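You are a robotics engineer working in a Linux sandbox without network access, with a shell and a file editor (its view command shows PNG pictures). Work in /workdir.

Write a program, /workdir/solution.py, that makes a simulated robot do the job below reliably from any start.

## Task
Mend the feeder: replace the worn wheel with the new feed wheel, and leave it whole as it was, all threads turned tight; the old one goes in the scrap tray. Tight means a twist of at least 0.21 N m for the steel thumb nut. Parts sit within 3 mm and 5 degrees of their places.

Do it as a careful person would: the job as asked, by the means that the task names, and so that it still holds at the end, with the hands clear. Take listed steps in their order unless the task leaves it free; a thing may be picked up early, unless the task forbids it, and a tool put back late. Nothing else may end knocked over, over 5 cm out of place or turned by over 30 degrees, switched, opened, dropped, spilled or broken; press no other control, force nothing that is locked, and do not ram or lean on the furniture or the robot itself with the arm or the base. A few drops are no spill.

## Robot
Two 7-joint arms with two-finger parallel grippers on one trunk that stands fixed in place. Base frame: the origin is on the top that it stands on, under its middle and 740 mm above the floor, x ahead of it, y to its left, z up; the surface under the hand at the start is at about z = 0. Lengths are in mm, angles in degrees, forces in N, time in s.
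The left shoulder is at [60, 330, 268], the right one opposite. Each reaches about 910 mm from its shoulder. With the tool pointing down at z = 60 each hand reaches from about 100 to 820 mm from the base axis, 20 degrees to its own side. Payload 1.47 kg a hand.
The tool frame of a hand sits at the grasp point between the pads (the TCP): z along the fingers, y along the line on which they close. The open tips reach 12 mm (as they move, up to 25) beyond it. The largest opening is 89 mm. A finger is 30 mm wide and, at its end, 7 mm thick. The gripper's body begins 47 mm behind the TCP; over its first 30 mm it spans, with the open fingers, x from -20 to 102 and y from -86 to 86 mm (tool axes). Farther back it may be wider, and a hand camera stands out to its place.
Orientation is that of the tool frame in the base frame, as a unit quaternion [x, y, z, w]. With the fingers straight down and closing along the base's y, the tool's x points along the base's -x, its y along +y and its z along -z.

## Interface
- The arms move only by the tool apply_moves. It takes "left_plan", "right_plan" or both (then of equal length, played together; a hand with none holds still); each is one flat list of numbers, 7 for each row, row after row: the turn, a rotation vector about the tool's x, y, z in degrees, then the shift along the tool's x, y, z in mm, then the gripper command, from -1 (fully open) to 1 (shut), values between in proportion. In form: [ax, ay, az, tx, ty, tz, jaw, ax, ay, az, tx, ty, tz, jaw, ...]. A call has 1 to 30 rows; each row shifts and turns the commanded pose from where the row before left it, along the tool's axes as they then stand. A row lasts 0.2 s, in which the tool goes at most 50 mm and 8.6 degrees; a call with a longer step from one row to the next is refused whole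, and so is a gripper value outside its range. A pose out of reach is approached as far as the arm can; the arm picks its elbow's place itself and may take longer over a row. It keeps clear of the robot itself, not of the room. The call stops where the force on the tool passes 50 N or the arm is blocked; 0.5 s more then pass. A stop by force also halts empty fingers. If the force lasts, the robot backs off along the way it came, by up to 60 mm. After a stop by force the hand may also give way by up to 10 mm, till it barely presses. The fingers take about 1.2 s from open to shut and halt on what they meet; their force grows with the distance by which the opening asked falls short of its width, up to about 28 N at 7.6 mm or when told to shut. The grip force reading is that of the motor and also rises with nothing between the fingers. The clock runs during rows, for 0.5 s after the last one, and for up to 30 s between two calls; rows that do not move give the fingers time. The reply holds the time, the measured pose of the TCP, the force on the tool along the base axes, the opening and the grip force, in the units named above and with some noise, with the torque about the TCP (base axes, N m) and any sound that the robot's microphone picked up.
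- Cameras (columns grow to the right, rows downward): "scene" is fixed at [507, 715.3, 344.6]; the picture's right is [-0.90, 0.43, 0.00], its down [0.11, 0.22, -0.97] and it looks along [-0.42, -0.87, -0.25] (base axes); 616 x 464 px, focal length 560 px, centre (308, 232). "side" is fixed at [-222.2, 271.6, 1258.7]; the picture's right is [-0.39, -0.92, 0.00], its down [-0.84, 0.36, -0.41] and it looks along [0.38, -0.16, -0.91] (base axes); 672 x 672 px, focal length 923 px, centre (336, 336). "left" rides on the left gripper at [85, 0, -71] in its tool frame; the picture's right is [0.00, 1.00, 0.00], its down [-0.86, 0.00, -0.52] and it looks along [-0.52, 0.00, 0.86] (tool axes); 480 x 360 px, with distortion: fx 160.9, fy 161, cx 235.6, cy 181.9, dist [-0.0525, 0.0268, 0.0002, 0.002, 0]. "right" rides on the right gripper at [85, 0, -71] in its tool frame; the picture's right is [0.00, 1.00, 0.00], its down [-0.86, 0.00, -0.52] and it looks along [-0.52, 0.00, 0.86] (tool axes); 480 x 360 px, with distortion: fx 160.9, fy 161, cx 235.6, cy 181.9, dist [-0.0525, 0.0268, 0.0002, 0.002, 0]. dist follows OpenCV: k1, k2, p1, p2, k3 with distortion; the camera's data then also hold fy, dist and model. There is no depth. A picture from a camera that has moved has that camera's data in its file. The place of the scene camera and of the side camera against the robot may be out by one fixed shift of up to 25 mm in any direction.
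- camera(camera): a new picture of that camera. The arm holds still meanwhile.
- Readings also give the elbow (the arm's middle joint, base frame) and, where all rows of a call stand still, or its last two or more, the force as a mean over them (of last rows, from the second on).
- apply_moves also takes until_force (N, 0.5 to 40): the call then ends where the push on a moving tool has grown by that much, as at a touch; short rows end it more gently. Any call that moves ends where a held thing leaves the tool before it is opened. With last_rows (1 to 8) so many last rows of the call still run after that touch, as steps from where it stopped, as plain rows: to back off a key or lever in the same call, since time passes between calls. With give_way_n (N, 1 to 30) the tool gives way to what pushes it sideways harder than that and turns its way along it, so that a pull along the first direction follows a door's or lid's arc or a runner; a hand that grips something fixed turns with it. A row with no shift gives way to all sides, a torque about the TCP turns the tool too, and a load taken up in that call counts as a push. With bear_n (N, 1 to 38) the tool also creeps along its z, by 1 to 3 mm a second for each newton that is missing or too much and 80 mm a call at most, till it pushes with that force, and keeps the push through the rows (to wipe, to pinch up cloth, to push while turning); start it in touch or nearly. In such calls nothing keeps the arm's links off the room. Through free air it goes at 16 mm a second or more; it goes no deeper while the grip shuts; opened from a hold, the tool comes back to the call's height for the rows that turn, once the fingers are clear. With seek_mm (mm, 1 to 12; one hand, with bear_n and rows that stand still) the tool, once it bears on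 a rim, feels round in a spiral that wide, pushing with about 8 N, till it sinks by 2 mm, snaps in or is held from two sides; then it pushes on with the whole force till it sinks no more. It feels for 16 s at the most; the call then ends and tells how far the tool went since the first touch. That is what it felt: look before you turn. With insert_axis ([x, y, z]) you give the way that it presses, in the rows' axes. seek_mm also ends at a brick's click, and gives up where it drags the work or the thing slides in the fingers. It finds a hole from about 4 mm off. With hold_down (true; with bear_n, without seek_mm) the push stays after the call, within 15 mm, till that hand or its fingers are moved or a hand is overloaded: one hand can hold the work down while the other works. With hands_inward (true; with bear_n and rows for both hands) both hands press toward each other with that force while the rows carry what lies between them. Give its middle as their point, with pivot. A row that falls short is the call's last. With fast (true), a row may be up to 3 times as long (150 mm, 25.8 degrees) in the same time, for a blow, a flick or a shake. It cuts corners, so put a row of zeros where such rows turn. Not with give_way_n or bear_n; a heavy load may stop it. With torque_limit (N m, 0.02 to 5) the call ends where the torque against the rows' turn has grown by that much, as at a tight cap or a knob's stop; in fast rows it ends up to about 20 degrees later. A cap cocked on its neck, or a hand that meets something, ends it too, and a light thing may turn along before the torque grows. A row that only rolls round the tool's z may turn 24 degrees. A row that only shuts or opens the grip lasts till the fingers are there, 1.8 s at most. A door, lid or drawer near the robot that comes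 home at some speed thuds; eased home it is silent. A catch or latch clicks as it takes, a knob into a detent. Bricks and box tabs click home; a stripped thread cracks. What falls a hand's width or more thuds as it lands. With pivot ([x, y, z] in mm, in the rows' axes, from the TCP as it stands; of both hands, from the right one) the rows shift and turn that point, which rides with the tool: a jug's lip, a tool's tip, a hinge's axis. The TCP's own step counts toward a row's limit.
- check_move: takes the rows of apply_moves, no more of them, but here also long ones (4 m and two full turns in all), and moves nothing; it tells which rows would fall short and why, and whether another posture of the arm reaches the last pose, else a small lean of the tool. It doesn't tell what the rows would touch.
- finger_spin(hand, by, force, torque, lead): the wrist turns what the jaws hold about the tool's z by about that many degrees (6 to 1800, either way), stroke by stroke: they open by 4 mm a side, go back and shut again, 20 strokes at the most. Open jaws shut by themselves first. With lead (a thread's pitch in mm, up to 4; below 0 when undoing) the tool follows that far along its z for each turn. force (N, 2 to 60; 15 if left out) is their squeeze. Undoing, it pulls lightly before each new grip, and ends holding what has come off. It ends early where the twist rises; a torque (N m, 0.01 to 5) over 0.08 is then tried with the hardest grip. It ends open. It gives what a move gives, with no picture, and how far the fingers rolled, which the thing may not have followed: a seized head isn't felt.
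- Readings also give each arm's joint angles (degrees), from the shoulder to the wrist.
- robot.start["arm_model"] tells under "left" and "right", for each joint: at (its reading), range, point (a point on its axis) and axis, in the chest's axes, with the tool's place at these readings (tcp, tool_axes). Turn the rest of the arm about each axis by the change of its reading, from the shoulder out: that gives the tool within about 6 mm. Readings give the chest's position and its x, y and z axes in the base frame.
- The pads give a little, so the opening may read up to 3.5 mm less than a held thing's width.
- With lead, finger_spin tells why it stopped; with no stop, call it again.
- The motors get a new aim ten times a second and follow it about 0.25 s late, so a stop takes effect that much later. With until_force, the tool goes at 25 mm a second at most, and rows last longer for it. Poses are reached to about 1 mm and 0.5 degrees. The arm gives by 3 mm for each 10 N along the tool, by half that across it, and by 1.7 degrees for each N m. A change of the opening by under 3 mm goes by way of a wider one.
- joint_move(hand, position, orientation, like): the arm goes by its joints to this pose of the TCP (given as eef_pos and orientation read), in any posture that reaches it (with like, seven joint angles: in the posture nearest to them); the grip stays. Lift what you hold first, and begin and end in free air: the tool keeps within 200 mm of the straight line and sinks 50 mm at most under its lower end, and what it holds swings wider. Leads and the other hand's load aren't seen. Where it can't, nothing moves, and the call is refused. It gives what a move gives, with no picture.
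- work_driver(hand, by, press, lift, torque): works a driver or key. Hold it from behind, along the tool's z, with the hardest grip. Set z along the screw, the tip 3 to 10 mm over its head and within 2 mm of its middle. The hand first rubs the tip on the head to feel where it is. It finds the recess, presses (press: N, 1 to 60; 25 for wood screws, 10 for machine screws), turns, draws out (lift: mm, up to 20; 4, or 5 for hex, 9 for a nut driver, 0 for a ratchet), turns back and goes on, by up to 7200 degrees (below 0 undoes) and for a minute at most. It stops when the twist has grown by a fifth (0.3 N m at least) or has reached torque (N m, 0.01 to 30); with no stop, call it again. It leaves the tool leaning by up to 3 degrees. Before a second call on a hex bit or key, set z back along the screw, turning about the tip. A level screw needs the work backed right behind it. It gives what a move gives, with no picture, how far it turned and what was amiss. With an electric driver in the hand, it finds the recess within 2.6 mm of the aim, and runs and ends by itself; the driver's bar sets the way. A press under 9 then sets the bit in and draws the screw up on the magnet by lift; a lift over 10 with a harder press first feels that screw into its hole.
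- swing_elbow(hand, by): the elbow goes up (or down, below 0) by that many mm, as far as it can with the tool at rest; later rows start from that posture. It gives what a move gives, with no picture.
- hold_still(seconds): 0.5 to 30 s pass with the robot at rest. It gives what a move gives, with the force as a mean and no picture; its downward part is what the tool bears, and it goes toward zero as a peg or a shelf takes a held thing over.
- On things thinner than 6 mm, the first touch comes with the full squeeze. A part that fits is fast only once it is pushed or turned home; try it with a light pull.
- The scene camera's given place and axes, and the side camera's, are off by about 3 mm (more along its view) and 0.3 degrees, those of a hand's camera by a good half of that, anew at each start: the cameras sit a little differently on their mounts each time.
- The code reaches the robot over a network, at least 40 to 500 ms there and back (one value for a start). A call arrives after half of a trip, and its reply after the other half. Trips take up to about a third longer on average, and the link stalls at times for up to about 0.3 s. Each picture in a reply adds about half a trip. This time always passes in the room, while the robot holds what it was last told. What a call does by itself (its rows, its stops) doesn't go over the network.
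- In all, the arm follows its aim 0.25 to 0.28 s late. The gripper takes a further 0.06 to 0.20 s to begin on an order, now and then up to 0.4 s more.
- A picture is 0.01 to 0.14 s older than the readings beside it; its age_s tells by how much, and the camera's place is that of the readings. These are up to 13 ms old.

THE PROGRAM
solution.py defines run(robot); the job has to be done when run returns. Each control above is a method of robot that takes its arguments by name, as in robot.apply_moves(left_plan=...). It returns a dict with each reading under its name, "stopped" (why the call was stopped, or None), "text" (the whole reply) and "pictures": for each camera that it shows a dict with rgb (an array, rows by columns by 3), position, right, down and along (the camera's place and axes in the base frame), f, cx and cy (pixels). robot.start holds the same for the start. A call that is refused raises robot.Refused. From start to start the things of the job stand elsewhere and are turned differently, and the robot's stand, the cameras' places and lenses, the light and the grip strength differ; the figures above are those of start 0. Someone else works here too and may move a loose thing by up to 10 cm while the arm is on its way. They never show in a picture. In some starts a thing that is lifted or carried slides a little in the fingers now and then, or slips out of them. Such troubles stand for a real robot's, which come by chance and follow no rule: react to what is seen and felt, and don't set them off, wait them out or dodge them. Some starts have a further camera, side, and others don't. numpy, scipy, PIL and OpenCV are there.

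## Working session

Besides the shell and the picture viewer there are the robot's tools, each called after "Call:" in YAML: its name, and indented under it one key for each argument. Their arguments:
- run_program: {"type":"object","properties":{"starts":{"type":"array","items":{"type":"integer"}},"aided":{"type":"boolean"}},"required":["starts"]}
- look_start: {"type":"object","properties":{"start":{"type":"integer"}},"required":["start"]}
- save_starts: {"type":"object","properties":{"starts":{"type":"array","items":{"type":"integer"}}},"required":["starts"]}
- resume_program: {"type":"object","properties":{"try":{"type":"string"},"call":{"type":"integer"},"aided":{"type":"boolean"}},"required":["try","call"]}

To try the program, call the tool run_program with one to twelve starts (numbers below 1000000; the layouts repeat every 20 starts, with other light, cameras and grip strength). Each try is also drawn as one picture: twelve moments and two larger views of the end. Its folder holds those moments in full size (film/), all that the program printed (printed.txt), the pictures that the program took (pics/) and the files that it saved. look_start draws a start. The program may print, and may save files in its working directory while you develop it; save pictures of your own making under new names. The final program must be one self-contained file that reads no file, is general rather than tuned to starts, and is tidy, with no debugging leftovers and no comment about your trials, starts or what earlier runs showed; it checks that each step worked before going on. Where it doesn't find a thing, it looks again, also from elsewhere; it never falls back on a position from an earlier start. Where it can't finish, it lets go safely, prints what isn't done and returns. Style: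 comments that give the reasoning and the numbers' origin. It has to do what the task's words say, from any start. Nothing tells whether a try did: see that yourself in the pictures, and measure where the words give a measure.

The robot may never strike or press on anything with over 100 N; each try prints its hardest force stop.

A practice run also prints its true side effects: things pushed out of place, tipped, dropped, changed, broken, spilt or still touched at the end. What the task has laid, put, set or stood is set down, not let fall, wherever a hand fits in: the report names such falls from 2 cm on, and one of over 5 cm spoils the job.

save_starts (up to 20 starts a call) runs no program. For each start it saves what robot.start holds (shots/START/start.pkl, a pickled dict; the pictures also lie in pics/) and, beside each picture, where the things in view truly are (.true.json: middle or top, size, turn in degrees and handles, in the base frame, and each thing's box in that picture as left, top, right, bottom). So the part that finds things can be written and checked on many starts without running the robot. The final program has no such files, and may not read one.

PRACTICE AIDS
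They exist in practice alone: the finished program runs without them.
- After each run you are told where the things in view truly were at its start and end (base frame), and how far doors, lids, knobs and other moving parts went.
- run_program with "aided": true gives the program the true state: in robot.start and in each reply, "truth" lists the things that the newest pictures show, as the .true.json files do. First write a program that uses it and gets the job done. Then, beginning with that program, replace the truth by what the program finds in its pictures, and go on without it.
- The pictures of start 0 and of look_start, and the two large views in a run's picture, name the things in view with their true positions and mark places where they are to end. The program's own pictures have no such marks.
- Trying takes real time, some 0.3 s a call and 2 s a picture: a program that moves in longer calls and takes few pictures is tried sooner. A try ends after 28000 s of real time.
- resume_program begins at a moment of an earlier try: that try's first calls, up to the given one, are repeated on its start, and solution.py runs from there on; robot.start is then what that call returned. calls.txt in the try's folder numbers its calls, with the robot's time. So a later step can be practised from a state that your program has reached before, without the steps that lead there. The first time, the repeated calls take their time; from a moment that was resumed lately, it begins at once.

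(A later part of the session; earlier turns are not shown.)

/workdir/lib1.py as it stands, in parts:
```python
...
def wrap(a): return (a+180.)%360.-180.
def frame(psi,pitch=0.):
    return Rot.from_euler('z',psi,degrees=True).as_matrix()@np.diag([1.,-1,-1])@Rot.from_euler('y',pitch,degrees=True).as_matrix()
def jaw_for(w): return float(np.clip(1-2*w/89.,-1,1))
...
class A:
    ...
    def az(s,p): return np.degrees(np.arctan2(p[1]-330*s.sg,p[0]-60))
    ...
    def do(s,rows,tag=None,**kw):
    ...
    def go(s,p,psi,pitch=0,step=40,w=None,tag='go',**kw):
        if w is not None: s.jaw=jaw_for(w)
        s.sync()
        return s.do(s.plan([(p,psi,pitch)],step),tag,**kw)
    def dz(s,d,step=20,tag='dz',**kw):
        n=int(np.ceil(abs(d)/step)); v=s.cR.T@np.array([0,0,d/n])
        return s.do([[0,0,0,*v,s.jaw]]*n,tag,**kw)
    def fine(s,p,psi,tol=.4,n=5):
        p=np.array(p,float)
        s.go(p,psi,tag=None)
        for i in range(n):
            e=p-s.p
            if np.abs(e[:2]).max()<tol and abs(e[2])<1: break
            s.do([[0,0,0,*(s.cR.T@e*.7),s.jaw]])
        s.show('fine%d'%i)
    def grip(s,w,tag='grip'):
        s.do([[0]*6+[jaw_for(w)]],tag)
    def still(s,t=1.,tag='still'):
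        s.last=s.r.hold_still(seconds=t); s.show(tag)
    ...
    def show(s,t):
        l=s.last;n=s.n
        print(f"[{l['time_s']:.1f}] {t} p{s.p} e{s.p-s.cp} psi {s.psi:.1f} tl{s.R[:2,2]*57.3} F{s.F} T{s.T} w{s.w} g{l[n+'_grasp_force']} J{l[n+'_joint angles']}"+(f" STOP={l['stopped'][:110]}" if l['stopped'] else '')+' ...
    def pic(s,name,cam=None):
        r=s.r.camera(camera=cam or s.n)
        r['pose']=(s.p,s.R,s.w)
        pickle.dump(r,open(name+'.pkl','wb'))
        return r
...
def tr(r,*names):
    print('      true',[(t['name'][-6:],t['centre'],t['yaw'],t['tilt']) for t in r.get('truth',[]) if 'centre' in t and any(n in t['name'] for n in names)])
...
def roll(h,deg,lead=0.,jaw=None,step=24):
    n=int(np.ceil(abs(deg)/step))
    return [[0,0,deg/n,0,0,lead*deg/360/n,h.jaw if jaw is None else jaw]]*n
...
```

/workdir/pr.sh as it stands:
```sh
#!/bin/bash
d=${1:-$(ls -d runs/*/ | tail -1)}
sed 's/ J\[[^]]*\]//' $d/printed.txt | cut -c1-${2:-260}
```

Call:
resume_program:
  try: "007_start12"
  call: 184
  aided: true

```text
start 12: the program ran to its end; ended at 440 s after 140 calls; force stops 0; side effects: none; picture: runs/008_start12/film.png
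truly, at the start (base frame, mm): feeder cover middle [243.0, 180.0, 98.0], turned -90.0 degrees; feed wheel middle [236.0, -18.0, 9.0], turned 19.0 degrees; pinch roller middle [273.0, 180.0, 57.0], turned -90.0 degrees; steel thumb nut middle [212.0, 252.0, 97.0], turned -90.0 degrees; steel thumb nut middle [212.0, 108.0, 97.0], turned -90.0 degrees; worn wheel middle [220.0, 180.0, 57.0], turned -90.0 degrees; scrap tray top [253.0, -194.0, 4.0], turned -68.0 degrees; leaflet middle [562.0, 158.0, 133.0], turned -89.0 degrees; scrap tray middle [253.0, -194.0, 14.0], turned -68.0 degrees
truly, at the end (base frame, mm): feeder cover middle [244.0, 180.0, 97.0], turned -90.0 degrees; feed wheel middle [220.0, 180.0, 57.0], turned -90.0 degrees; pinch roller middle [274.0, 180.0, 57.0], turned -90.0 degrees; steel thumb nut middle [320.0, 490.0, 8.0], turned -68.0 degrees; steel thumb nut middle [320.0, 420.0, 8.0], turned -7.0 degrees; worn wheel middle [255.0, -195.0, 13.0], turned 0.0 degrees; scrap tray top [253.0, -194.0, 4.0], turned -68.0 degrees; leaflet middle [562.0, 158.0, 133.0], turned -89.0 degrees; scrap tray middle [253.0, -194.0, 14.0], turned -68.0 degrees
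[247.2 180.  134.3] e[-0.3  0.   0.3] psi -89.9 tl[0.08 0.08] F[-0.3  0.7 -2.5] T[0.01 0.02 0.01] w11.8 g28.1 J[46.9, -42.8, -9.0, 168.3, -7.7, 54.3, -45.1]
[417.2] down p[246.8 179.3 119.7] e[0. 0. 0.] psi -89.8 tl[0.24 0.08] F[-1.4 -0.1 -2.8] T[-0.01  0.01 -0.01] w11.8 g27.4 J[46.8, -40.7, -9.0, 169.9, -7.9, 50.6, -44.9] STOP=stopped in row 10 (left hand): the force on the tool changed by as much as was asked; the commanded pose now l
      true [(' cover', [244.0, 180.0, 100.0], -90.0, 0)]
--- cover (0, 1)
[421.1] fine1 p[246.6 181.  133.8] e[0.45 0.   0.36] psi -89.8 tl[-0.08  0.08] F[-0.4 -0.2 -2. ] T[ 0.03 -0.01  0.04] w11.8 g28.3 J[46.7, -43.0, -9.0, 168.4, -7.4, 54.6, -45.5]
[423.9] down p[246.7 180.5 116.6] e[0. 0. 0.] psi -89.8 tl[-0.32  0.16] F[ 0.1 -0.5 -2.7] T[ 0.02 -0.03 -0.02] w11.8 g27.8 J[46.6, -39.9, -9.3, 169.9, -7.7, 50.2, -45.5] STOP=stopped in row 10 (left hand): the force on the tool changed by as much as was asked; the commanded pose now l
      true [(' cover', [244.0, 181.0, 97.0], -90.0, 1)]
--- cover (0, -2)
[427.3] fine0 p[246.2 178.1 134.7] e[-0.3  0.1  0.7] psi -89.9 tl[ 0.24 -0.4 ] F[-0.7  0.  -3.2] T[-0.03 -0.07 -0.04] w11.8 g28.3 J[46.8, -43.1, -8.6, 168.5, -7.1, 54.0, -45.3]
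[428.9] down p[246.6 177.6 130.6] e[0. 0. 0.] psi -90.0 tl[-0.16  0.  ] F[ 0.3 -0.7 -3. ] T[0.03 0.01 0.01] w11.8 g28.0 J[46.9, -41.9, -8.6, 168.5, -7.1, 53.3, -45.2] STOP=stopped in row 5 (left hand): the force on the tool changed by as much as was asked; the commanded pose now li
      true [(' cover', [244.0, 178.0, 111.0], -90.0, 1)]
--- cover (0, 0)
[434.8] fine4 p[246.6 179.7 133.6] e[ 0.1  -0.16 -0.4 ] psi -90.0 tl[ 0.08 -0.08] F[ 0.   0.1 -3.1] T[ 0.   -0.03 -0.03] w11.8 g27.6 J[46.6, -42.8, -8.6, 168.5, -7.2, 54.1, -45.5]
[437.6] down p[246.6 179.7 116.7] e[0. 0. 0.] psi -90.0 tl[ 0.   -0.16] F[-0.5  0.4 -2.2] T[ 0.03  0.01 -0.03] w11.8 g27.5 J[46.4, -40.2, -8.9, 170.2, -7.5, 49.8, -45.6] STOP=stopped in row 10 (left hand): the force on the tool changed by as much as was asked; the commanded pose now l
      true [(' cover', [244.0, 180.0, 97.0], -90.0, 0)]
[438.9] grip p[246.7 179.7 116.7] e[0.1 0.  0. ] psi -90.0 tl[ 0.   -0.16] F[1.  0.1 0.4] T[0.01 0.03 0.01] w29.6 g0.1 J[46.4, -40.2, -8.9, 170.2, -7.5, 49.8, -45.6]
[440.1] dz p[246.3 180.  167.1] e[-0.3  0.3  0.4] psi -90.0 tl[ 0.24 -0.24] F[-0.4 -0.2 -0.5] T[0.04 0.01 0.04] w29.6 g0.1 J[46.6, -46.9, -7.7, 164.8, -6.4, 61.6, -45.7]
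      true [(' cover', [244.0, 180.0, 97.0], -90.0, 1)]
```

```bash
cd /workdir; ./pr.sh "" 160 | sed 's/STOP=.*/STOP/'
```

```text
[286.8] fine0 p[236.2 -18.3  26. ] e[ 0.2 -0.3  0. ] psi -71.4 tl[ 0.05 -0.32] F[-0.2  0.5  0.1] T[-0.01  0.01 -0.04] w70.2 g0.1
[288.7] grip p[235.4 -18.3  26.1] e[-0.6 -0.3  0.1] psi -71.3 tl[ 0.05 -0.32] F[ 0.6 -0.2  0.4] T[ 0.02 -0.02 -0.01] w52.1 g27.1
[293.5] go p[218.5 179.2 169.8] e[-1.5 -0.8 -0.2] psi -179.8 tl[-0.12  0.34] F[-0.2 -0.8 -0.9] T[0.03 0.   0.02] w52.1 g27.1
      true [(' wheel', [219.0, 179.0, 153.0], -90.0, 0)]
--- wheel (0, 0) 0
[295.4] fine0 p[219.9 180.3 117.5] e[-0.1  0.3 -0.5] psi 179.8 tl[-0.   -0.23] F[-0.3 -0.2 -1.8] T[0.01 0.01 0.01] w52.1 g27.6
[298.3] down p[220.9 180.1  91.1] e[0. 0. 0.] psi 179.8 tl[ 0.11 -0.23] F[ 0.  -0.1  0.7] T[ 0.01 -0.04  0.01] w52.1 g27.0 STOP
      true [(' wheel', [222.0, 180.0, 74.0], -90.0, 2)]
--- wheel (1, 0) 0
[305.1] fine4 p[220.4 180.2 117.9] e[-0.18  0.2  -0.38] psi -179.7 tl[ 0.12 -0.34] F[ 0.1  0.  -1.9] T[ 0.03  0.05 -0.01] w52.1 g26.8
[308.0] down p[220.5 179.7  90.9] e[0. 0. 0.] psi -179.7 tl[ 0.23 -0.34] F[-0.7  0.4  0.9] T[-0.01 -0.02  0.06] w52.1 g27.1 STOP
      true [(' wheel', [221.0, 180.0, 74.0], -89.0, 3)]
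--- wheel (0, 1) 0
[310.9] fine0 p[220.3 180.8 117.5] e[ 0.3 -0.2 -0.5] psi -179.7 tl[-0.46  0.11] F[ 0.2 -0.1 -1.8] T[-0.01  0.02  0.  ] w52.1 g27.5
[313.8] down p[219.8 181.1  90. ] e[0. 0. 0.] psi -179.7 tl[-0.46 -0.  ] F[-0.5  0.1 -1.4] T[-0.02  0.01 -0.03] w52.1 g27.1 STOP
      true [(' wheel', [221.0, 181.0, 73.0], -90.0, 2)]
--- wheel (0, 0) 4
[319.9] fine4 p[219.8 179.7 118. ] e[-0.2  -0.09 -0.42] psi -175.9 tl[-0.21 -0.47] F[-0.4 -0.1 -2.2] T[0.02 0.01 0.  ] w52.1 g27.0
[322.8] down p[220.  179.7  90.1] e[0. 0. 0.] psi -175.8 tl[-0.22 -0.35] F[-0.4  1.   0.1] T[0.   0.03 0.  ] w52.1 g27.6 STOP
      true [(' wheel', [221.0, 180.0, 73.0], -86.0, 2)]
--- wheel (0, 0) 8
[329.6] fine4 p[220.3 179.7 118.6] e[-0.26  0.12  0.32] psi -172.1 tl[-0.24  0.21] F[-0.4 -0.6 -0.4] T[ 0.   -0.01  0.01] w52.1 g27.5
[332.5] down p[219.6 179.1  89.6] e[0. 0. 0.] psi -172.1 tl[-0.35  0.09] F[-1.   1.  -0.3] T[ 0.01  0.04 -0.02] w52.1 g27.4 STOP
      true [(' wheel', [220.0, 179.0, 73.0], -82.0, 1)]
--- wheel (-1.5, 0) 0
[335.8] fine0 p[218.2 180.3 118.4] e[-0.3  0.3  0.4] psi 180.0 tl[-0.11  0.  ] F[-0.2 -0.2 -1.5] T[-0.02  0.    0.02] w52.1 g27.1
[339.8] down p[219.  180.5  74.1] e[0. 0. 0.] psi -179.9 tl[-0.11 -0.  ] F[0.4 0.3 0.1] T[-0.01 -0.02 -0.05] w52.1 g27.5 STOP
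      true [(' wheel', [220.0, 180.0, 57.0], -90.0, 0)]
--- wheel (0, 0) 0
[343.9] fine1 p[220.2 180.2 118.6] e[-0.36  0.13  0.46] psi -179.9 tl[0.34 0.  ] F[-0.4  0.  -1.5] T[-0.03  0.04  0.  ] w52.1 g27.1
[346.9] down p[220.5 180.   90.7] e[0. 0. 0.] psi 180.0 tl[0.34 0.  ] F[0.2 0.4 0.9] T[-0.01  0.   -0.05] w52.1 g26.7 STOP
      true [(' wheel', [222.0, 180.0, 74.0], -90.0, 3)]
[348.2] grip p[220.5 180.   90.7] e[0. 0. 0.] psi 180.0 tl[0.34 0.  ] F[-0.6  0.  -0.2] T[ 0.01 -0.03  0.  ] w64.6 g0.1
[349.6] dz p[219.9 180.9 170.7] e[-0.6  0.9 -0. ] psi 180.0 tl[0.46 0.  ] F[-0.1 -0.8 -0.8] T[-0.02 -0.03  0.02] w64.6 g0.0
      true [(' wheel', [221.0, 180.0, 74.0], -90.0, 3)]
[356.6] fine1 p[381.3 419.4  29. ] e[ 0.58 -0.23  0.14] psi -89.9 tl[0.32 0.  ] F[-0.2  0.9 -0.7] T[ 0.01  0.   -0.01] w39.0 g0.0
[358.0] grip p[381.3 419.4  28.9] e[ 0.58 -0.23  0.04] psi -89.9 tl[0.32 0.  ] F[-0.7 -0.6  1.4] T[0.   0.   0.03] w22.2 g28.1
[362.5] go p[220.3 178.5 169.1] e[ 0.3 -1.5 -0.9] psi 179.8 tl[0.11 0.11] F[ 0.2 -0.4 -0.3] T[-0.03 -0.03  0.  ] w22.2 g27.7
      true [('collar', [220.0, 178.0, 149.0], -90.0, 0), ('collar', [274.0, 180.0, 75.0], -90.0, 0)]
--- collar (0, 0)
[365.0] fine1 p[219.9 179.7 121.9] e[-0.03  0.26 -0.17] psi 179.9 tl[0.11 0.11] F[ 0.1  0.6 -0.1] T[-0.01  0.05  0.  ] w22.2 g27.2
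[366.6] down p[219.8 179.7 111.6] e[0. 0. 0.] psi -180.0 tl[0.11 0.11] F[ 0.2 -0.4 -0.8] T[-0.01 -0.04 -0.01] w22.2 g28.2 STOP
      true [('collar', [219.0, 180.0, 91.0], -90.0, 2), ('collar', [274.0, 180.0, 75.0], -90.0, 0)]
--- collar (0.8, 0)
[369.3] fine0 p[220.8 180.1 121.6] e[ 0.   0.1 -0.4] psi 180.0 tl[ 0.23 -0.11] F[ 0.1 -0.2 -0.2] T[0.03 0.01 0.  ] w22.2 g28.0
[372.0] down p[220.5 180.4  95.4] e[0. 0. 0.] psi 180.0 tl[0.11 0.  ] F[0.  0.9 0.3] T[ 0.03  0.   -0.02] w22.2 g28.0 STOP
      true [('collar', [220.0, 180.0, 75.0], -90.0, 1), ('collar', [274.0, 180.0, 75.0], -90.0, 0)]
--- collar (0, 0.8)
[375.7] fine1 p[220.3 180.8 121.8] e[-0.33 -0.14 -0.13] psi 180.0 tl[-0.23  0.34] F[-0.8  0.   0.1] T[-0.02  0.01 -0.02] w22.2 g28.1
[378.4] down p[220.6 180.3  94.9] e[0. 0. 0.] psi 180.0 tl[-0.23  0.34] F[ 1.  -0.9  0.5] T[-0.04  0.02  0.02] w22.2 g27.9 STOP
      true [('collar', [220.0, 180.0, 75.0], -90.0, 0), ('collar', [274.0, 180.0, 75.0], -90.0, 0)]
--- collar (-1.5, 0)
[383.9] fine3 p[218.6 179.8 121.8] e[-0.53  0.29 -0.27] psi -179.7 tl[ 0.34 -0.11] F[ 1.  -0.6  0.3] T[ 0.02 -0.01  0.03] w22.2 g28.3
[386.7] down p[219.7 179.8  94.8] e[0. 0. 0.] psi -179.7 tl[0.46 0.  ] F[3. 0. 0.] T[ 0.01 -0.09 -0.02] w22.2 g27.2 STOP
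      true [('collar', [219.0, 180.0, 75.0], -90.0, 0), ('collar', [274.0, 180.0, 75.0], -90.0, 0)]
--- collar (0, 0)
[389.8] fine0 p[219.9 180.3 121.6] e[-0.1  0.3 -0.4] psi 179.9 tl[-0.23 -0.23] F[-0.7 -0.1 -0.6] T[-0.02 -0.02  0.04] w22.2 g27.8
[392.6] down p[220.4 180.2  94.9] e[0. 0. 0.] psi 179.9 tl[-0.23 -0.11] F[ 0.3 -0.1  0.6] T[0.04 0.03 0.01] w22.2 g27.3 STOP
      true [('collar', [220.0, 180.0, 75.0], -90.0, 0), ('collar', [274.0, 180.0, 75.0], -90.0, 0)]
[393.9] grip p[220.4 180.2  94.8] e[ 0.   0.  -0.1] psi 179.9 tl[-0.23 -0.11] F[-0.6 -0.5  0.6] T[ 0.02 -0.03  0.01] w36.0 g0.2
[395.1] dz p[219.7 180.6 155.8] e[-0.7  0.4  0.9] psi 179.9 tl[-0.11 -0.23] F[-0.5  0.4  0.2] T[ 0.01 -0.02  0.01] w36.0 g0.1
[401.1] fine0 p[231.2 559.1  32.9] e[-0.3  0.1 -0.1] psi -90.3 tl[-0.16  0.  ] F[-0.4  0.4 -0.4] T[-0.03 -0.01  0.  ] w29.9 g0.1
[402.5] grip p[231.2 559.   32.9] e[-0.3  0.  -0.1] psi -90.3 tl[-0.16  0.  ] F[0.1 0.2 0.2] T[-0.12 -0.01  0.02] w11.8 g28.1
[407.0] go p[247.5 181.3 170. ] e[1.  1.3 0. ] psi -89.8 tl[ 0.   -0.16] F[ 0.1 -0.5 -2.6] T[-0.01 -0.01  0.02] w11.8 g27.7
      true [(' cover', [245.0, 182.0, 151.0], -90.0, 0)]
--- cover (0, 0)
[408.7] fine0 p[246.8 180.3 133.8] e[ 0.3  0.3 -0.2] psi -90.4 tl[-0.16  0.32] F[ 0.4 -0.8 -2.2] T[-0.01  0.02  0.  ] w11.8 g27.9
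[411.4] down p[246.5 179.  116.8] e[0. 0. 0.] psi -90.4 tl[-0.16  0.32] F[ 0.1 -0.2 -1.5] T[-0.06  0.01 -0.01] w11.8 g27.9 STOP
      true [(' cover', [244.0, 179.0, 98.0], -90.0, 0)]
--- cover (1, 0)
[414.7] fine0 p[247.2 180.  134.3] e[-0.3  0.   0.3] psi -89.9 tl[0.08 0.08] F[-0.3  0.7 -2.5] T[0.01 0.02 0.01] w11.8 g28.1
[417.2] down p[246.8 179.3 119.7] e[0. 0. 0.] psi -89.8 tl[0.24 0.08] F[-1.4 -0.1 -2.8] T[-0.01  0.01 -0.01] w11.8 g27.4 STOP
      true [(' cover', [244.0, 180.0, 100.0], -90.0, 0)]
--- cover (0, 1)
[421.1] fine1 p[246.6 181.  133.8] e[0.45 0.   0.36] psi -89.8 tl[-0.08  0.08] F[-0.4 -0.2 -2. ] T[ 0.03 -0.01  0.04] w11.8 g28.3
[423.9] down p[246.7 180.5 116.6] e[0. 0. 0.] psi -89.8 tl[-0.32  0.16] F[ 0.1 -0.5 -2.7] T[ 0.02 -0.03 -0.02] w11.8 g27.8 STOP
      true [(' cover', [244.0, 181.0, 97.0], -90.0, 1)]
--- cover (0, -2)
[427.3] fine0 p[246.2 178.1 134.7] e[-0.3  0.1  0.7] psi -89.9 tl[ 0.24 -0.4 ] F[-0.7  0.  -3.2] T[-0.03 -0.07 -0.04] w11.8 g28.3
[428.9] down p[246.6 177.6 130.6] e[0. 0. 0.] psi -90.0 tl[-0.16  0.  ] F[ 0.3 -0.7 -3. ] T[0.03 0.01 0.01] w11.8 g28.0 STOP
      true [(' cover', [244.0, 178.0, 111.0], -90.0, 1)]
--- cover (0, 0)
[434.8] fine4 p[246.6 179.7 133.6] e[ 0.1  -0.16 -0.4 ] psi -90.0 tl[ 0.08 -0.08] F[ 0.   0.1 -3.1] T[ 0.   -0.03 -0.03] w11.8 g27.6
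[437.6] down p[246.6 179.7 116.7] e[0. 0. 0.] psi -90.0 tl[ 0.   -0.16] F[-0.5  0.4 -2.2] T[ 0.03  0.01 -0.03] w11.8 g27.5 STOP
      true [(' cover', [244.0, 180.0, 97.0], -90.0, 0)]
[438.9] grip p[246.7 179.7 116.7] e[0.1 0.  0. ] psi -90.0 tl[ 0.   -0.16] F[1.  0.1 0.4] T[0.01 0.03 0.01] w29.6 g0.1
[440.1] dz p[246.3 180.  167.1] e[-0.3  0.3  0.4] psi -90.0 tl[ 0.24 -0.24] F[-0.4 -0.2 -0.5] T[0.04 0.01 0.04] w29.6 g0.1
      true [(' cover', [244.0, 180.0, 97.0], -90.0, 1)]
```

```bash
cd /workdir; grep -n ' 8[456]\.' runs/006_start12/calls.txt; cat > e8.py <<'E'
def run(robot):
    L=A(robot,'left');R=A(robot,'right')
    n=np.array([212.,108.]); az=L.az(n)
    L.pic('p0')
    for off in ((2.5,0),(0,1.5),(1,0),(0,0)):
        print('---',off)
        L.go([*(n+off),140],az+120,tag=None)
        L.fine([*(n+off),133],az+120)
        L.dz(-14,1,'down',until_force=2.5)
        tr(L.pic('p1'),'nut')
        if off!=(0,0): L.dz(10,tag=None)
    for i in range(16):
        if i: L.grip(0,None)
        L.do(roll(L,240,1.),'turn',torque_limit=0.1,**({'bear_n':3} if i<2 else {}))
        tr(L.pic('t%d'%i),'nut')
        if L.last['stopped'] and i>3: break
        if i<3:
            L.dz(1.5,tag='pull'); f=L.F[2]
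            L.dz(-1.5,tag=None)
            if f>-2:
                L.do(roll(L,-240),'back with nut'); continue
        L.do([[0]*6+[jaw_for(36)]]+roll(L,-wrap(az+120-L.psi)if 0 else -((az+120-L.psi)%360),jaw=jaw_for(36)))
    L.do([[0]*6+[jaw_for(36)]]+roll(L,-((az+60-L.psi)%360) if wrap(L.psi-az)<0 else 1,jaw=jaw_for(36)))
    L.grip(0)
    L.still(1)
    for i in range(14):
        L.do(roll(L,4)+[[0]*6+[1]]*3,'tight')
        if abs(L.T[2])>0.45: break
    tr(L.pic('q'),'nut')
    L.grip(36)
    L.last=robot.finger_spin(hand='left',by=90,torque=0.35,lead=1.0); L.show('fs'); print(L.last['text'].split('chest axes')[1])
    L.dz(40)
E
cat lib1.py e8.py > solution.py
```

```text
36:36 84.0 s apply_moves
37:37 84.8 s apply_moves
38:38 85.8 s apply_moves
39:39 85.9 s camera
```

Call:
resume_program:
  try: "006_start12"
  call: 39
  aided: true

```text
start 12: the program ran to its end; ended at 241 s after 106 calls; force stops 0; side effects: none; picture: runs/009_start12/film.png
truly, at the start (base frame, mm): feeder cover middle [243.0, 180.0, 98.0], turned -90.0 degrees; feed wheel middle [236.0, -18.0, 9.0], turned 19.0 degrees; pinch roller middle [273.0, 180.0, 57.0], turned -90.0 degrees; steel thumb nut middle [212.0, 252.0, 97.0], turned -90.0 degrees; steel thumb nut middle [212.0, 108.0, 97.0], turned -90.0 degrees; worn wheel middle [220.0, 180.0, 57.0], turned -90.0 degrees; scrap tray top [253.0, -194.0, 4.0], turned -68.0 degrees; leaflet middle [562.0, 158.0, 133.0], turned -89.0 degrees; scrap tray middle [253.0, -194.0, 14.0], turned -68.0 degrees
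truly, at the end (base frame, mm): feeder cover middle [243.0, 180.0, 98.0], turned -90.0 degrees; feed wheel middle [236.0, -18.0, 9.0], turned 19.0 degrees; pinch roller middle [273.0, 180.0, 57.0], turned -90.0 degrees; steel thumb nut middle [212.0, 252.0, 97.0], turned -90.0 degrees; steel thumb nut middle [212.0, 108.0, 97.0], turned 118.0 degrees; worn wheel middle [220.0, 180.0, 57.0], turned -90.0 degrees; scrap tray top [253.0, -194.0, 4.0], turned -68.0 degrees; scrap tray middle [253.0, -194.0, 14.0], turned -68.0 degrees; leaflet middle [562.0, 158.0, 133.0], turned -89.0 degrees
 0.9 0.2] T[-0.02  0.    0.18] w28.2 g28.0 J[32.8, -35.2, 24.7, 163.7, 18.1, 50.6, 27.0]
[211.7] tight p[211.9 107.9 126.2] e[0.  0.  0.3] psi -18.8 tl[-0.55  0.21] F[0.5 0.7 0.3] T[ 0.08 -0.04  0.05] w27.5 g27.3 J[33.5, -34.7, 23.6, 163.5, 17.6, 50.7, 23.0]
[213.1] tight p[211.9 107.9 126.2] e[0.  0.  0.3] psi -23.1 tl[-0.54  0.23] F[1.6 0.1 0.8] T[ 0.07  0.   -0.03] w27.2 g27.7 J[34.3, -34.5, 22.7, 163.5, 16.9, 50.5, 19.3]
[214.5] tight p[211.9 107.8 126.2] e[ 0.  -0.1  0.3] psi -27.3 tl[-0.42  0.22] F[-0.3 -0.3  0.4] T[-0.05  0.04 -0.04] w26.7 g27.9 J[35.1, -34.3, 21.9, 163.6, 16.2, 50.4, 15.7]
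[215.9] tight p[211.9 107.8 126.3] e[ 0.  -0.1  0.4] psi -31.2 tl[-0.41  0.23] F[-0.4  0.6  0.3] T[ 0.05 -0.05 -0.13] w26.2 g28.6 J[35.8, -34.1, 21.2, 163.6, 15.5, 50.3, 12.2]
[217.3] tight p[212.  107.7 126.3] e[ 0.1 -0.2  0.4] psi -34.9 tl[-0.4   0.25] F[-0.3 -0.3 -0.6] T[-0.05  0.03  0.24] w26.2 g27.5 J[36.5, -34.0, 20.4, 163.6, 14.9, 50.1, 9.0]
[218.7] tight p[212.1 107.6 126.3] e[ 0.2 -0.3  0.4] psi -38.5 tl[-0.39  0.26] F[-0.4 -0.2  0.3] T[-0.01 -0.06  0.31] w26.2 g28.2 J[37.2, -33.8, 19.7, 163.6, 14.4, 50.0, 5.7]
[220.1] tight p[212.1 107.7 126.3] e[ 0.2 -0.2  0.4] psi -42.5 tl[-0.39  0.27] F[-0.1 -0.6 -0.1] T[0.   0.   0.31] w26.2 g27.4 J[38.0, -33.7, 18.9, 163.7, 13.8, 49.9, 2.4]
[221.5] tight p[212.1 107.6 126.3] e[ 0.2 -0.3  0.4] psi -46.4 tl[-0.27  0.24] F[ 0.2 -0.8 -0.4] T[-0.01 -0.03  0.23] w27.0 g27.9 J[38.7, -33.6, 18.1, 163.7, 13.2, 49.8, -1.1]
[222.9] tight p[212.2 107.5 126.3] e[ 0.3 -0.4  0.4] psi -50.6 tl[-0.26  0.25] F[ 0.1 -0.4 -0.7] T[-0.04  0.04  0.25] w27.6 g27.8 J[39.5, -33.4, 17.3, 163.7, 12.6, 49.6, -4.6]
      true [('mb nut', [212.0, 252.0, 97.0], -90.0, 0), ('mb nut', [212.0, 108.0, 97.0], 119.0, 0)]
[224.5] grip p[212.2 107.5 126.2] e[ 0.3 -0.4  0.3] psi -50.9 tl[-0.36  0.3 ] F[-0.1  0.2 -0.3] T[-0.03  0.01  0.  ] w35.4 g0.1 J[39.6, -33.4, 17.2, 163.7, 12.5, 49.6, -5.1]
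[240.4] fs p[212.  107.9 126.2] e[0.1 0.  0.3] psi -85.5 tl[-0.41  0.23] F[-0.5 -0.4 -0.5] T[-0.01  0.02  0.  ] w41.4 g0.0 J[46.1, -32.7, 10.1, 164.0, 7.5, 49.0, -35.9] STOP=the twist at the wrist rose to the torque asked for fingers rolled=59.0 strokes=2
: [[1.0, 0.0, 0.0], [0.0, 1.0, 0.0], [0.0, 0.0, 1.0]]
fingers rolled: 59.0
strokes: 2
stopped: the twist at the wrist rose to the torque asked for
[241.4] dz p[212.1 108.3 166.1] e[0.2 0.4 0.2] psi -85.5 tl[-0.41  0.07] F[-0.1  0.6 -0.3] T[-0.01 -0.03  0.01] w35.5 g0.1 J[46.0, -37.8, 9.2, 159.9, 6.9, 58.0, -36.0]
```

```bash
cd /workdir; ./pr.sh "" 260 | sed 's/STOP=stopped in row/STOP/; s/the force on the tool changed.*/force/; s/e\[[^]]*\]//; s/(.mb nut., .212.0, 252.0, 97.0., -90.0, 0), //'
```

```text
--- (2.5, 0)
[87.6] fine0 p[214.3 107.7 133.7]  psi 64.4 tl[0.1  0.06] F[-0.3  0.   0.1] T[0. 0. 0.] w27.3 g27.5
[89.7] down p[214.7 107.3 128.4]  psi 64.5 tl[0.1  0.06] F[-0.6  0.   0. ] T[ 0.01 -0.01  0.01] w27.3 g27.7 STOP 7 (left hand): force
      true [('mb nut', [215.0, 107.0, 106.0], 148.0, 0)]
--- (0, 1.5)
[94.5] fine3 p[212.  109.3 132.7]  psi 64.0 tl[0. 0.] F[-0.6  0.7 -1.1] T[-0.01 -0.03 -0.02] w27.3 g27.6
[96.6] down p[212.3 108.7 127.1]  psi 64.0 tl[0. 0.] F[ 0.5  0.2 -0.1] T[-0.01 -0.03  0.01] w27.3 g28.0 STOP 7 (left hand): force
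      true [('mb nut', [212.0, 108.0, 105.0], 143.0, 0)]
--- (1, 0)
SHORT [212.51 109.61 127.82] : [[1.0, 0.0, 0.0002], [0.0, 1.0, 0.0001], [-0.0002, -0.0001, 1.0]]
[103.4] fine4 p[213.3 106.9 136.6]  psi 64.3 tl[ 0.22 -0.13] F[-7.4  5.  34.2] T[ 0.19  0.27 -0.02] w0.0 g21.9
[104.4] down p[213.4 106.8 136.7]  psi 64.3 tl[ 0.22 -0.13] F[0.1 1.3 2.1] T[-0.01 -0.02  0.03] w0.0 g21.0 STOP 2 (left hand): force
      true [('mb nut', [212.0, 108.0, 104.0], 132.0, 0)]
--- (0, 0)
SHORT [211.58 108.91 127.68] : [[1.0, 0.0, 0.0002], [0.0, 1.0, 0.0001], [-0.0002, -0.0001, 1.0]]
SHORT [211.6  108.66 128.82] : [[1.0, 0.0, 0.0003], [0.0, 1.0, 0.0001], [-0.0003, -0.0001, 1.0]]
[110.8] fine4 p[212.3 107.3 136.7]  psi 64.6 tl[-0.12  0.19] F[-9.8 14.8 41.3] T[ 0.27  0.26 -0.02] w0.0 g22.2
[111.9] down p[212.5 107.2 136.8]  psi 64.6 tl[-0.12  0.19] F[ 0.4 -0.4  0.4] T[-0.02 -0.02  0.02] w0.0 g21.6 STOP 2 (left hand): force
      true [('mb nut', [212.0, 108.0, 104.0], 133.0, 0)]
[115.0] turn p[212.4 107.  136.3]  psi -175.8 tl[-0.01  0.34] F[0.4 0.1 4. ] T[ 0.02 -0.01  0.02] w0.0 g20.9
      true [('mb nut', [212.0, 108.0, 104.0], -12.0, 0)]
[115.9] pull p[212.2 107.3 136.9]  psi -175.8 tl[-0.01  0.34] F[ 1.6 -0.9  0. ] T[-0.03 -0.02  0.03] w0.0 g21.3
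[119.3] back with nut p[212.1 107.7 136.8]  psi 64.8 tl[-0.06  0.1 ] F[-2.  -0.3  4.2] T[-0.03  0.05 -0.05] w0.0 g22.1
[123.0] turn p[212.1 108.1 136.3]  psi -175.8 tl[-0.01  0.23] F[0.6 0.  1.1] T[ 0.   -0.01  0.  ] w0.0 g21.6
      true [('mb nut', [212.0, 108.0, 104.0], -41.0, 0)]
[124.0] pull p[212.  107.9 137.1]  psi -175.3 tl[-0.    0.11] F[ 0.1 -1.  -0.1] T[0.   0.03 0.  ] w0.0 g21.6
[127.5] back with nut p[212.4 107.5 136.2]  psi 64.9 tl[-0.06  0.1 ] F[-0.4  0.2  2.3] T[-0.03  0.03  0.02] w0.0 g21.1
[130.9] turn p[212.3 107.7 135.9]  psi -175.6 tl[ 0.   -0.11] F[-0.5 -0.7  4.3] T[-0.01 -0.02  0.  ] w0.0 g22.3
      true [('mb nut', [212.0, 108.0, 103.0], -145.0, 0)]
[131.8] pull p[212.2 107.8 135.9]  psi -175.4 tl[-0.11 -0.  ] F[0.  0.6 1.5] T[ 0.   -0.05  0.  ] w0.0 g21.4
[135.2] back with nut p[212.6 107.5 136.2]  psi 64.8 tl[-0.22  0.13] F[-3.4  0.1  7.1] T[ 0.03  0.04 -0.07] w0.0 g21.4
[138.5] turn p[213.  107.3 135.8]  psi -175.5 tl[-0.11 -0.  ] F[-1.2  1.1  7. ] T[ 0.04 -0.02  0.05] w0.0 g21.8
      true [('mb nut', [212.0, 108.0, 103.0], 166.0, 0)]
[146.6] turn p[211.5 107.9 132.6]  psi -175.9 tl[-0.12  0.23] F[-5.1 -0.4  2.3] T[-0.03  0.04  0.03] w26.1 g27.9
      true [('mb nut', [212.0, 108.0, 103.0], -63.0, 0)]
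[154.6] turn p[212.1 108.1 131.8]  psi -175.5 tl[0.1  0.35] F[-0.3 -0.3  0.3] T[ 0.01  0.05 -0.01] w27.9 g27.9
      true [('mb nut', [212.0, 108.0, 102.0], 57.0, 0)]
[161.9] turn p[212.2 107.9 130.6]  psi -175.5 tl[-0.24  0.22] F[1.3 0.7 0.3] T[ 0.03 -0.01 -0.02] w27.7 g27.8
      true [('mb nut', [212.0, 108.0, 101.0], 177.0, 0)]
[169.0] turn p[212.  108.  129.4]  psi -175.4 tl[-0.01  0.34] F[-0.7 -0.6 -0.6] T[ 0.03  0.03 -0.02] w25.6 g27.8
      true [('mb nut', [212.0, 108.0, 100.0], -63.0, 0)]
[176.1] turn p[212.1 108.  128.8]  psi -176.1 tl[-0.12  0.11] F[-3.  -0.8  0.7] T[0.01 0.08 0.04] w27.3 g27.6
      true [('mb nut', [212.0, 108.0, 99.0], 58.0, 0)]
[183.2] turn p[211.7 108.  127.7]  psi -175.4 tl[0.11 0.12] F[-1.4  0.7  0. ] T[-0.12  0.01  0.04] w27.5 g27.7
      true [('mb nut', [212.0, 108.0, 98.0], 177.0, 0)]
[190.5] turn p[212.1 107.8 127.2]  psi -175.6 tl[-0.24  0.33] F[-4.6  0.6  3.7] T[-0.01  0.05  0.03] w26.3 g27.6
      true [('mb nut', [212.0, 108.0, 98.0], -63.0, 0)]
[198.0] turn p[211.9 107.9 125.9]  psi -119.0 tl[-0.37  0.18] F[0.  1.4 0. ] T[ 0.    0.02 -0.18] w26.2 g27.5 STOP 9 (left hand): the torque grew by the amount asked; the commanded pose is now the measured one
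      true [('mb nut', [212.0, 108.0, 97.0], 128.0, 0)]
[201.8] grip p[211.9 107.9 126.2]  psi 5.0 tl[-0.35  0.1 ] F[-0.1  0.2  0.2] T[ 0.06 -0.03  0.02] w27.2 g28.3
[203.4] still p[211.8 107.9 126.2]  psi 5.2 tl[-0.35  0.1 ] F[0.4 0.6 0.8] T[0.   0.01 0.09] w27.2 g27.6
[204.8] tight p[211.9 107.9 126.2]  psi 1.4 tl[-0.35  0.11] F[0.1 0.1 0.5] T[-0.01  0.03  0.22] w27.2 g27.7
[206.2] tight p[212.1 107.8 126.2]  psi -2.6 tl[-0.34  0.12] F[-0.5  0.1  0.4] T[-0.01 -0.06  0.19] w27.5 g27.5
[207.6] tight p[212.1 107.8 126.2]  psi -6.7 tl[-0.34  0.13] F[-0.4  0.2  0.5] T[-0.02 -0.03  0.24] w28.2 g28.5
[208.9] tight p[211.8 107.9 126.2]  psi -10.7 tl[-0.22  0.14] F[1.6 0.8 0.4] T[ 0.01 -0.08  0.14] w28.2 g28.3
[210.3] tight p[211.6 107.9 126.2]  psi -14.7 tl[-0.08  0.24] F[0.2 0.9 0.2] T[-0.02  0.    0.18] w28.2 g28.0
[211.7] tight p[211.9 107.9 126.2]  psi -18.8 tl[-0.55  0.21] F[0.5 0.7 0.3] T[ 0.08 -0.04  0.05] w27.5 g27.3
[213.1] tight p[211.9 107.9 126.2]  psi -23.1 tl[-0.54  0.23] F[1.6 0.1 0.8] T[ 0.07  0.   -0.03] w27.2 g27.7
[214.5] tight p[211.9 107.8 126.2]  psi -27.3 tl[-0.42  0.22] F[-0.3 -0.3  0.4] T[-0.05  0.04 -0.04] w26.7 g27.9
[215.9] tight p[211.9 107.8 126.3]  psi -31.2 tl[-0.41  0.23] F[-0.4  0.6  0.3] T[ 0.05 -0.05 -0.13] w26.2 g28.6
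[217.3] tight p[212.  107.7 126.3]  psi -34.9 tl[-0.4   0.25] F[-0.3 -0.3 -0.6] T[-0.05  0.03  0.24] w26.2 g27.5
[218.7] tight p[212.1 107.6 126.3]  psi -38.5 tl[-0.39  0.26] F[-0.4 -0.2  0.3] T[-0.01 -0.06  0.31] w26.2 g28.2
[220.1] tight p[212.1 107.7 126.3]  psi -42.5 tl[-0.39  0.27] F[-0.1 -0.6 -0.1] T[0.   0.   0.31] w26.2 g27.4
[221.5] tight p[212.1 107.6 126.3]  psi -46.4 tl[-0.27  0.24] F[ 0.2 -0.8 -0.4] T[-0.01 -0.03  0.23] w27.0 g27.9
[222.9] tight p[212.2 107.5 126.3]  psi -50.6 tl[-0.26  0.25] F[ 0.1 -0.4 -0.7] T[-0.04  0.04  0.25] w27.6 g27.8
      true [('mb nut', [212.0, 108.0, 97.0], 119.0, 0)]
[224.5] grip p[212.2 107.5 126.2]  psi -50.9 tl[-0.36  0.3 ] F[-0.1  0.2 -0.3] T[-0.03  0.01  0.  ] w35.4 g0.1
[240.4] fs p[212.  107.9 126.2]  psi -85.5 tl[-0.41  0.23] F[-0.5 -0.4 -0.5] T[-0.01  0.02  0.  ] w41.4 g0.0 STOP=the twist at the wrist rose to the torque asked for fingers rolled=59.0 strokes=2
: [[1.0, 0.0, 0.0], [0.0, 1.0, 0.0], [0.0, 0.0, 1.0]]
fingers rolled: 59.0
strokes: 2
stopped: the twist at the wrist rose to the torque asked for
[241.4] dz p[212.1 108.3 166.1]  psi -85.5 tl[-0.41  0.07] F[-0.1  0.6 -0.3] T[-0.01 -0.03  0.01] w35.5 g0.1
```

```bash
cd /workdir; cat > e8.py <<'E'
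def run(robot):
    L=A(robot,'left');R=A(robot,'right')
    n=np.array([212.,108.]); az=L.az(n)
    L.go([*n,140],az+120,tag=None)
    L.fine([*n,133],az+120)
    L.dz(-14,1,'down',until_force=2.5)
    tr(L.pic('p1'),'nut')
    z=L.p[2]
    for i in range(16):
        if i: L.grip(0,None)
        L.do(roll(L,240,1.),'turn',torque_limit=0.15)
        if L.last['stopped'] and i>3: break
        if i<1:
            L.dz(1.5,tag='pull'); L.dz(-1.5,tag=None);tr(L.pic('p1'),'nut')
        L.grip(36,None); z-=.667
        L.go([*n,z],az+120,tag=None) if 0 else L.do(roll(L,-240)+[[0,0,0,*(frame(az+120).T@(np.array([*n,z])-L.p)),L.jaw]])
    tr(L.pic('q'),'nut')
    L.grip(36,None)
    L.fine([*n,118],az+60)
    L.grip(0)
    for i in range(22):
        L.do(roll(L,3)+[[0]*6+[1]]*4,'tight')
        if i%3==2: tr(L.pic('q'),'nut')
        if abs(L.T[2])>0.6: break
    print(L.last['text'].split('chest axes')[1], L.last.keys())
    L.grip(36);L.grip(0)
    for i in range(12):
        L.do(roll(L,-3)+[[0]*6+[1]]*4,'loose')
        if i%2==1: tr(L.pic('q'),'nut')
    L.grip(36)
    L.dz(40)
E
cat lib1.py e8.py > solution.py
```

```text
(no output)
```

Call:
resume_program:
  try: "006_start12"
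  call: 39
  aided: true

```text
start 12: the program ran to its end; ended at 231 s after 101 calls; force stops 0; side effects: none; picture: runs/010_start12/film.png
truly, at the start (base frame, mm): feeder cover middle [243.0, 180.0, 98.0], turned -90.0 degrees; feed wheel middle [236.0, -18.0, 9.0], turned 19.0 degrees; pinch roller middle [273.0, 180.0, 57.0], turned -90.0 degrees; steel thumb nut middle [212.0, 252.0, 97.0], turned -90.0 degrees; steel thumb nut middle [212.0, 108.0, 97.0], turned -90.0 degrees; worn wheel middle [220.0, 180.0, 57.0], turned -90.0 degrees; scrap tray top [253.0, -194.0, 4.0], turned -68.0 degrees; leaflet middle [562.0, 158.0, 133.0], turned -89.0 degrees; scrap tray middle [253.0, -194.0, 14.0], turned -68.0 degrees
truly, at the end (base frame, mm): feeder cover middle [243.0, 180.0, 98.0], turned -90.0 degrees; feed wheel middle [236.0, -18.0, 9.0], turned 19.0 degrees; pinch roller middle [273.0, 180.0, 57.0], turned -90.0 degrees; steel thumb nut middle [212.0, 252.0, 97.0], turned -90.0 degrees; steel thumb nut middle [212.0, 108.0, 97.0], turned 130.0 degrees; worn wheel middle [220.0, 180.0, 57.0], turned -90.0 degrees; scrap tray top [253.0, -194.0, 4.0], turned -68.0 degrees; scrap tray middle [253.0, -194.0, 14.0], turned -68.0 degrees; leaflet middle [562.0, 158.0, 133.0], turned -89.0 degrees
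w27.6 g28.1 J[43.4, -32.1, 13.7, 164.9, 9.8, 46.9, -4.5]
[215.5] loose p[212.3 107.6 118.2] e[ 0.58 -0.33 -0.29] psi -49.5 tl[0.05 0.1 ] F[ 0.4 -0.6  0.5] T[ 0.02 -0.04 -0.09] w27.1 g28.2 J[42.7, -32.2, 14.3, 164.9, 10.3, 47.0, -1.7]
      true [('mb nut', [212.0, 252.0, 97.0], -90.0, 0), ('mb nut', [212.0, 108.0, 97.0], 119.0, 0)]
[217.2] loose p[212.3 107.6 118.2] e[ 0.58 -0.33 -0.29] psi -46.7 tl[ 0. -0.] F[-0.1 -0.2 -0.5] T[-0.06  0.04 -0.01] w27.1 g27.6 J[42.2, -32.2, 14.8, 164.9, 10.8, 47.0, 0.8]
[218.8] loose p[212.3 107.6 118.2] e[ 0.58 -0.33 -0.29] psi -43.4 tl[ 0. -0.] F[ 0.3 -0.7 -0.1] T[-0.03  0.06  0.15] w26.3 g27.8 J[41.6, -32.3, 15.5, 164.8, 11.3, 47.1, 3.6]
      true [('mb nut', [212.0, 252.0, 97.0], -90.0, 0), ('mb nut', [212.0, 108.0, 97.0], 119.0, 0)]
[220.5] loose p[212.4 107.6 118.2] e[ 0.68 -0.33 -0.29] psi -40.7 tl[-0.04 -0.11] F[ 0.  -0.1 -0.3] T[ 0.01 -0.08 -0.1 ] w26.1 g27.7 J[41.0, -32.4, 16.0, 164.8, 11.7, 47.2, 5.9]
[222.1] loose p[212.3 107.8 118.1] e[ 0.58 -0.13 -0.39] psi -38.0 tl[ 0.07 -0.15] F[-1.4 -2.7  0.5] T[-0.1  -0.04 -0.15] w26.1 g27.7 J[40.6, -32.6, 16.6, 164.9, 12.2, 47.1, 8.3]
      true [('mb nut', [212.0, 252.0, 97.0], -90.0, 0), ('mb nut', [212.0, 108.0, 97.0], 119.0, 0)]
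[223.8] loose p[212.1 107.9 118.1] e[ 0.38 -0.03 -0.39] psi -35.0 tl[-0.07 -0.22] F[1.  1.2 0.2] T[ 0.   -0.05 -0.03] w26.1 g28.0 J[40.0, -32.8, 17.2, 165.0, 12.7, 47.2, 10.9]
[225.4] loose p[212.1 107.9 118.1] e[ 0.38 -0.03 -0.39] psi -31.9 tl[ 0.08 -0.14] F[-0.6  1.   0.5] T[ 0.05 -0.07 -0.2 ] w26.1 g28.4 J[39.4, -32.9, 17.9, 165.0, 13.2, 47.2, 13.7]
      true [('mb nut', [212.0, 252.0, 97.0], -90.0, 0), ('mb nut', [212.0, 108.0, 97.0], 124.0, 0)]
[227.1] loose p[212.1 107.9 118.1] e[ 0.38 -0.03 -0.39] psi -29.0 tl[ 0.08 -0.14] F[-0.4 -0.6 -0.8] T[ 0.01  0.06 -0.26] w26.1 g28.1 J[38.9, -33.0, 18.5, 164.9, 13.6, 47.3, 16.3]
[228.7] loose p[212.1 107.9 118.1] e[ 0.38 -0.03 -0.39] psi -25.8 tl[ 0.11 -0.03] F[ 0.4 -0.5  0. ] T[-0.01  0.   -0.1 ] w26.1 g27.6 J[38.2, -33.1, 19.3, 164.9, 14.1, 47.4, 19.2]
      true [('mb nut', [212.0, 252.0, 97.0], -90.0, 0), ('mb nut', [212.0, 108.0, 97.0], 130.0, 0)]
[230.0] grip p[212.1 107.9 118.1] e[ 0.38 -0.03 -0.39] psi -25.8 tl[ 0.11 -0.03] F[ 0.3 -1.2 -0.9] T[ 0.02 -0.01 -0.03] w36.3 g0.0 J[38.2, -33.1, 19.3, 164.9, 14.1, 47.4, 19.2]
[231.0] dz p[211.9 108.9 158.6] e[0.18 0.97 0.11] psi -25.8 tl[ 0.22 -0.05] F[ 0.4  0.8 -0.2] T[-0.03  0.01  0.01] w36.3 g0.1 J[38.1, -38.9, 17.5, 161.1, 13.0, 56.9, 19.0]
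```

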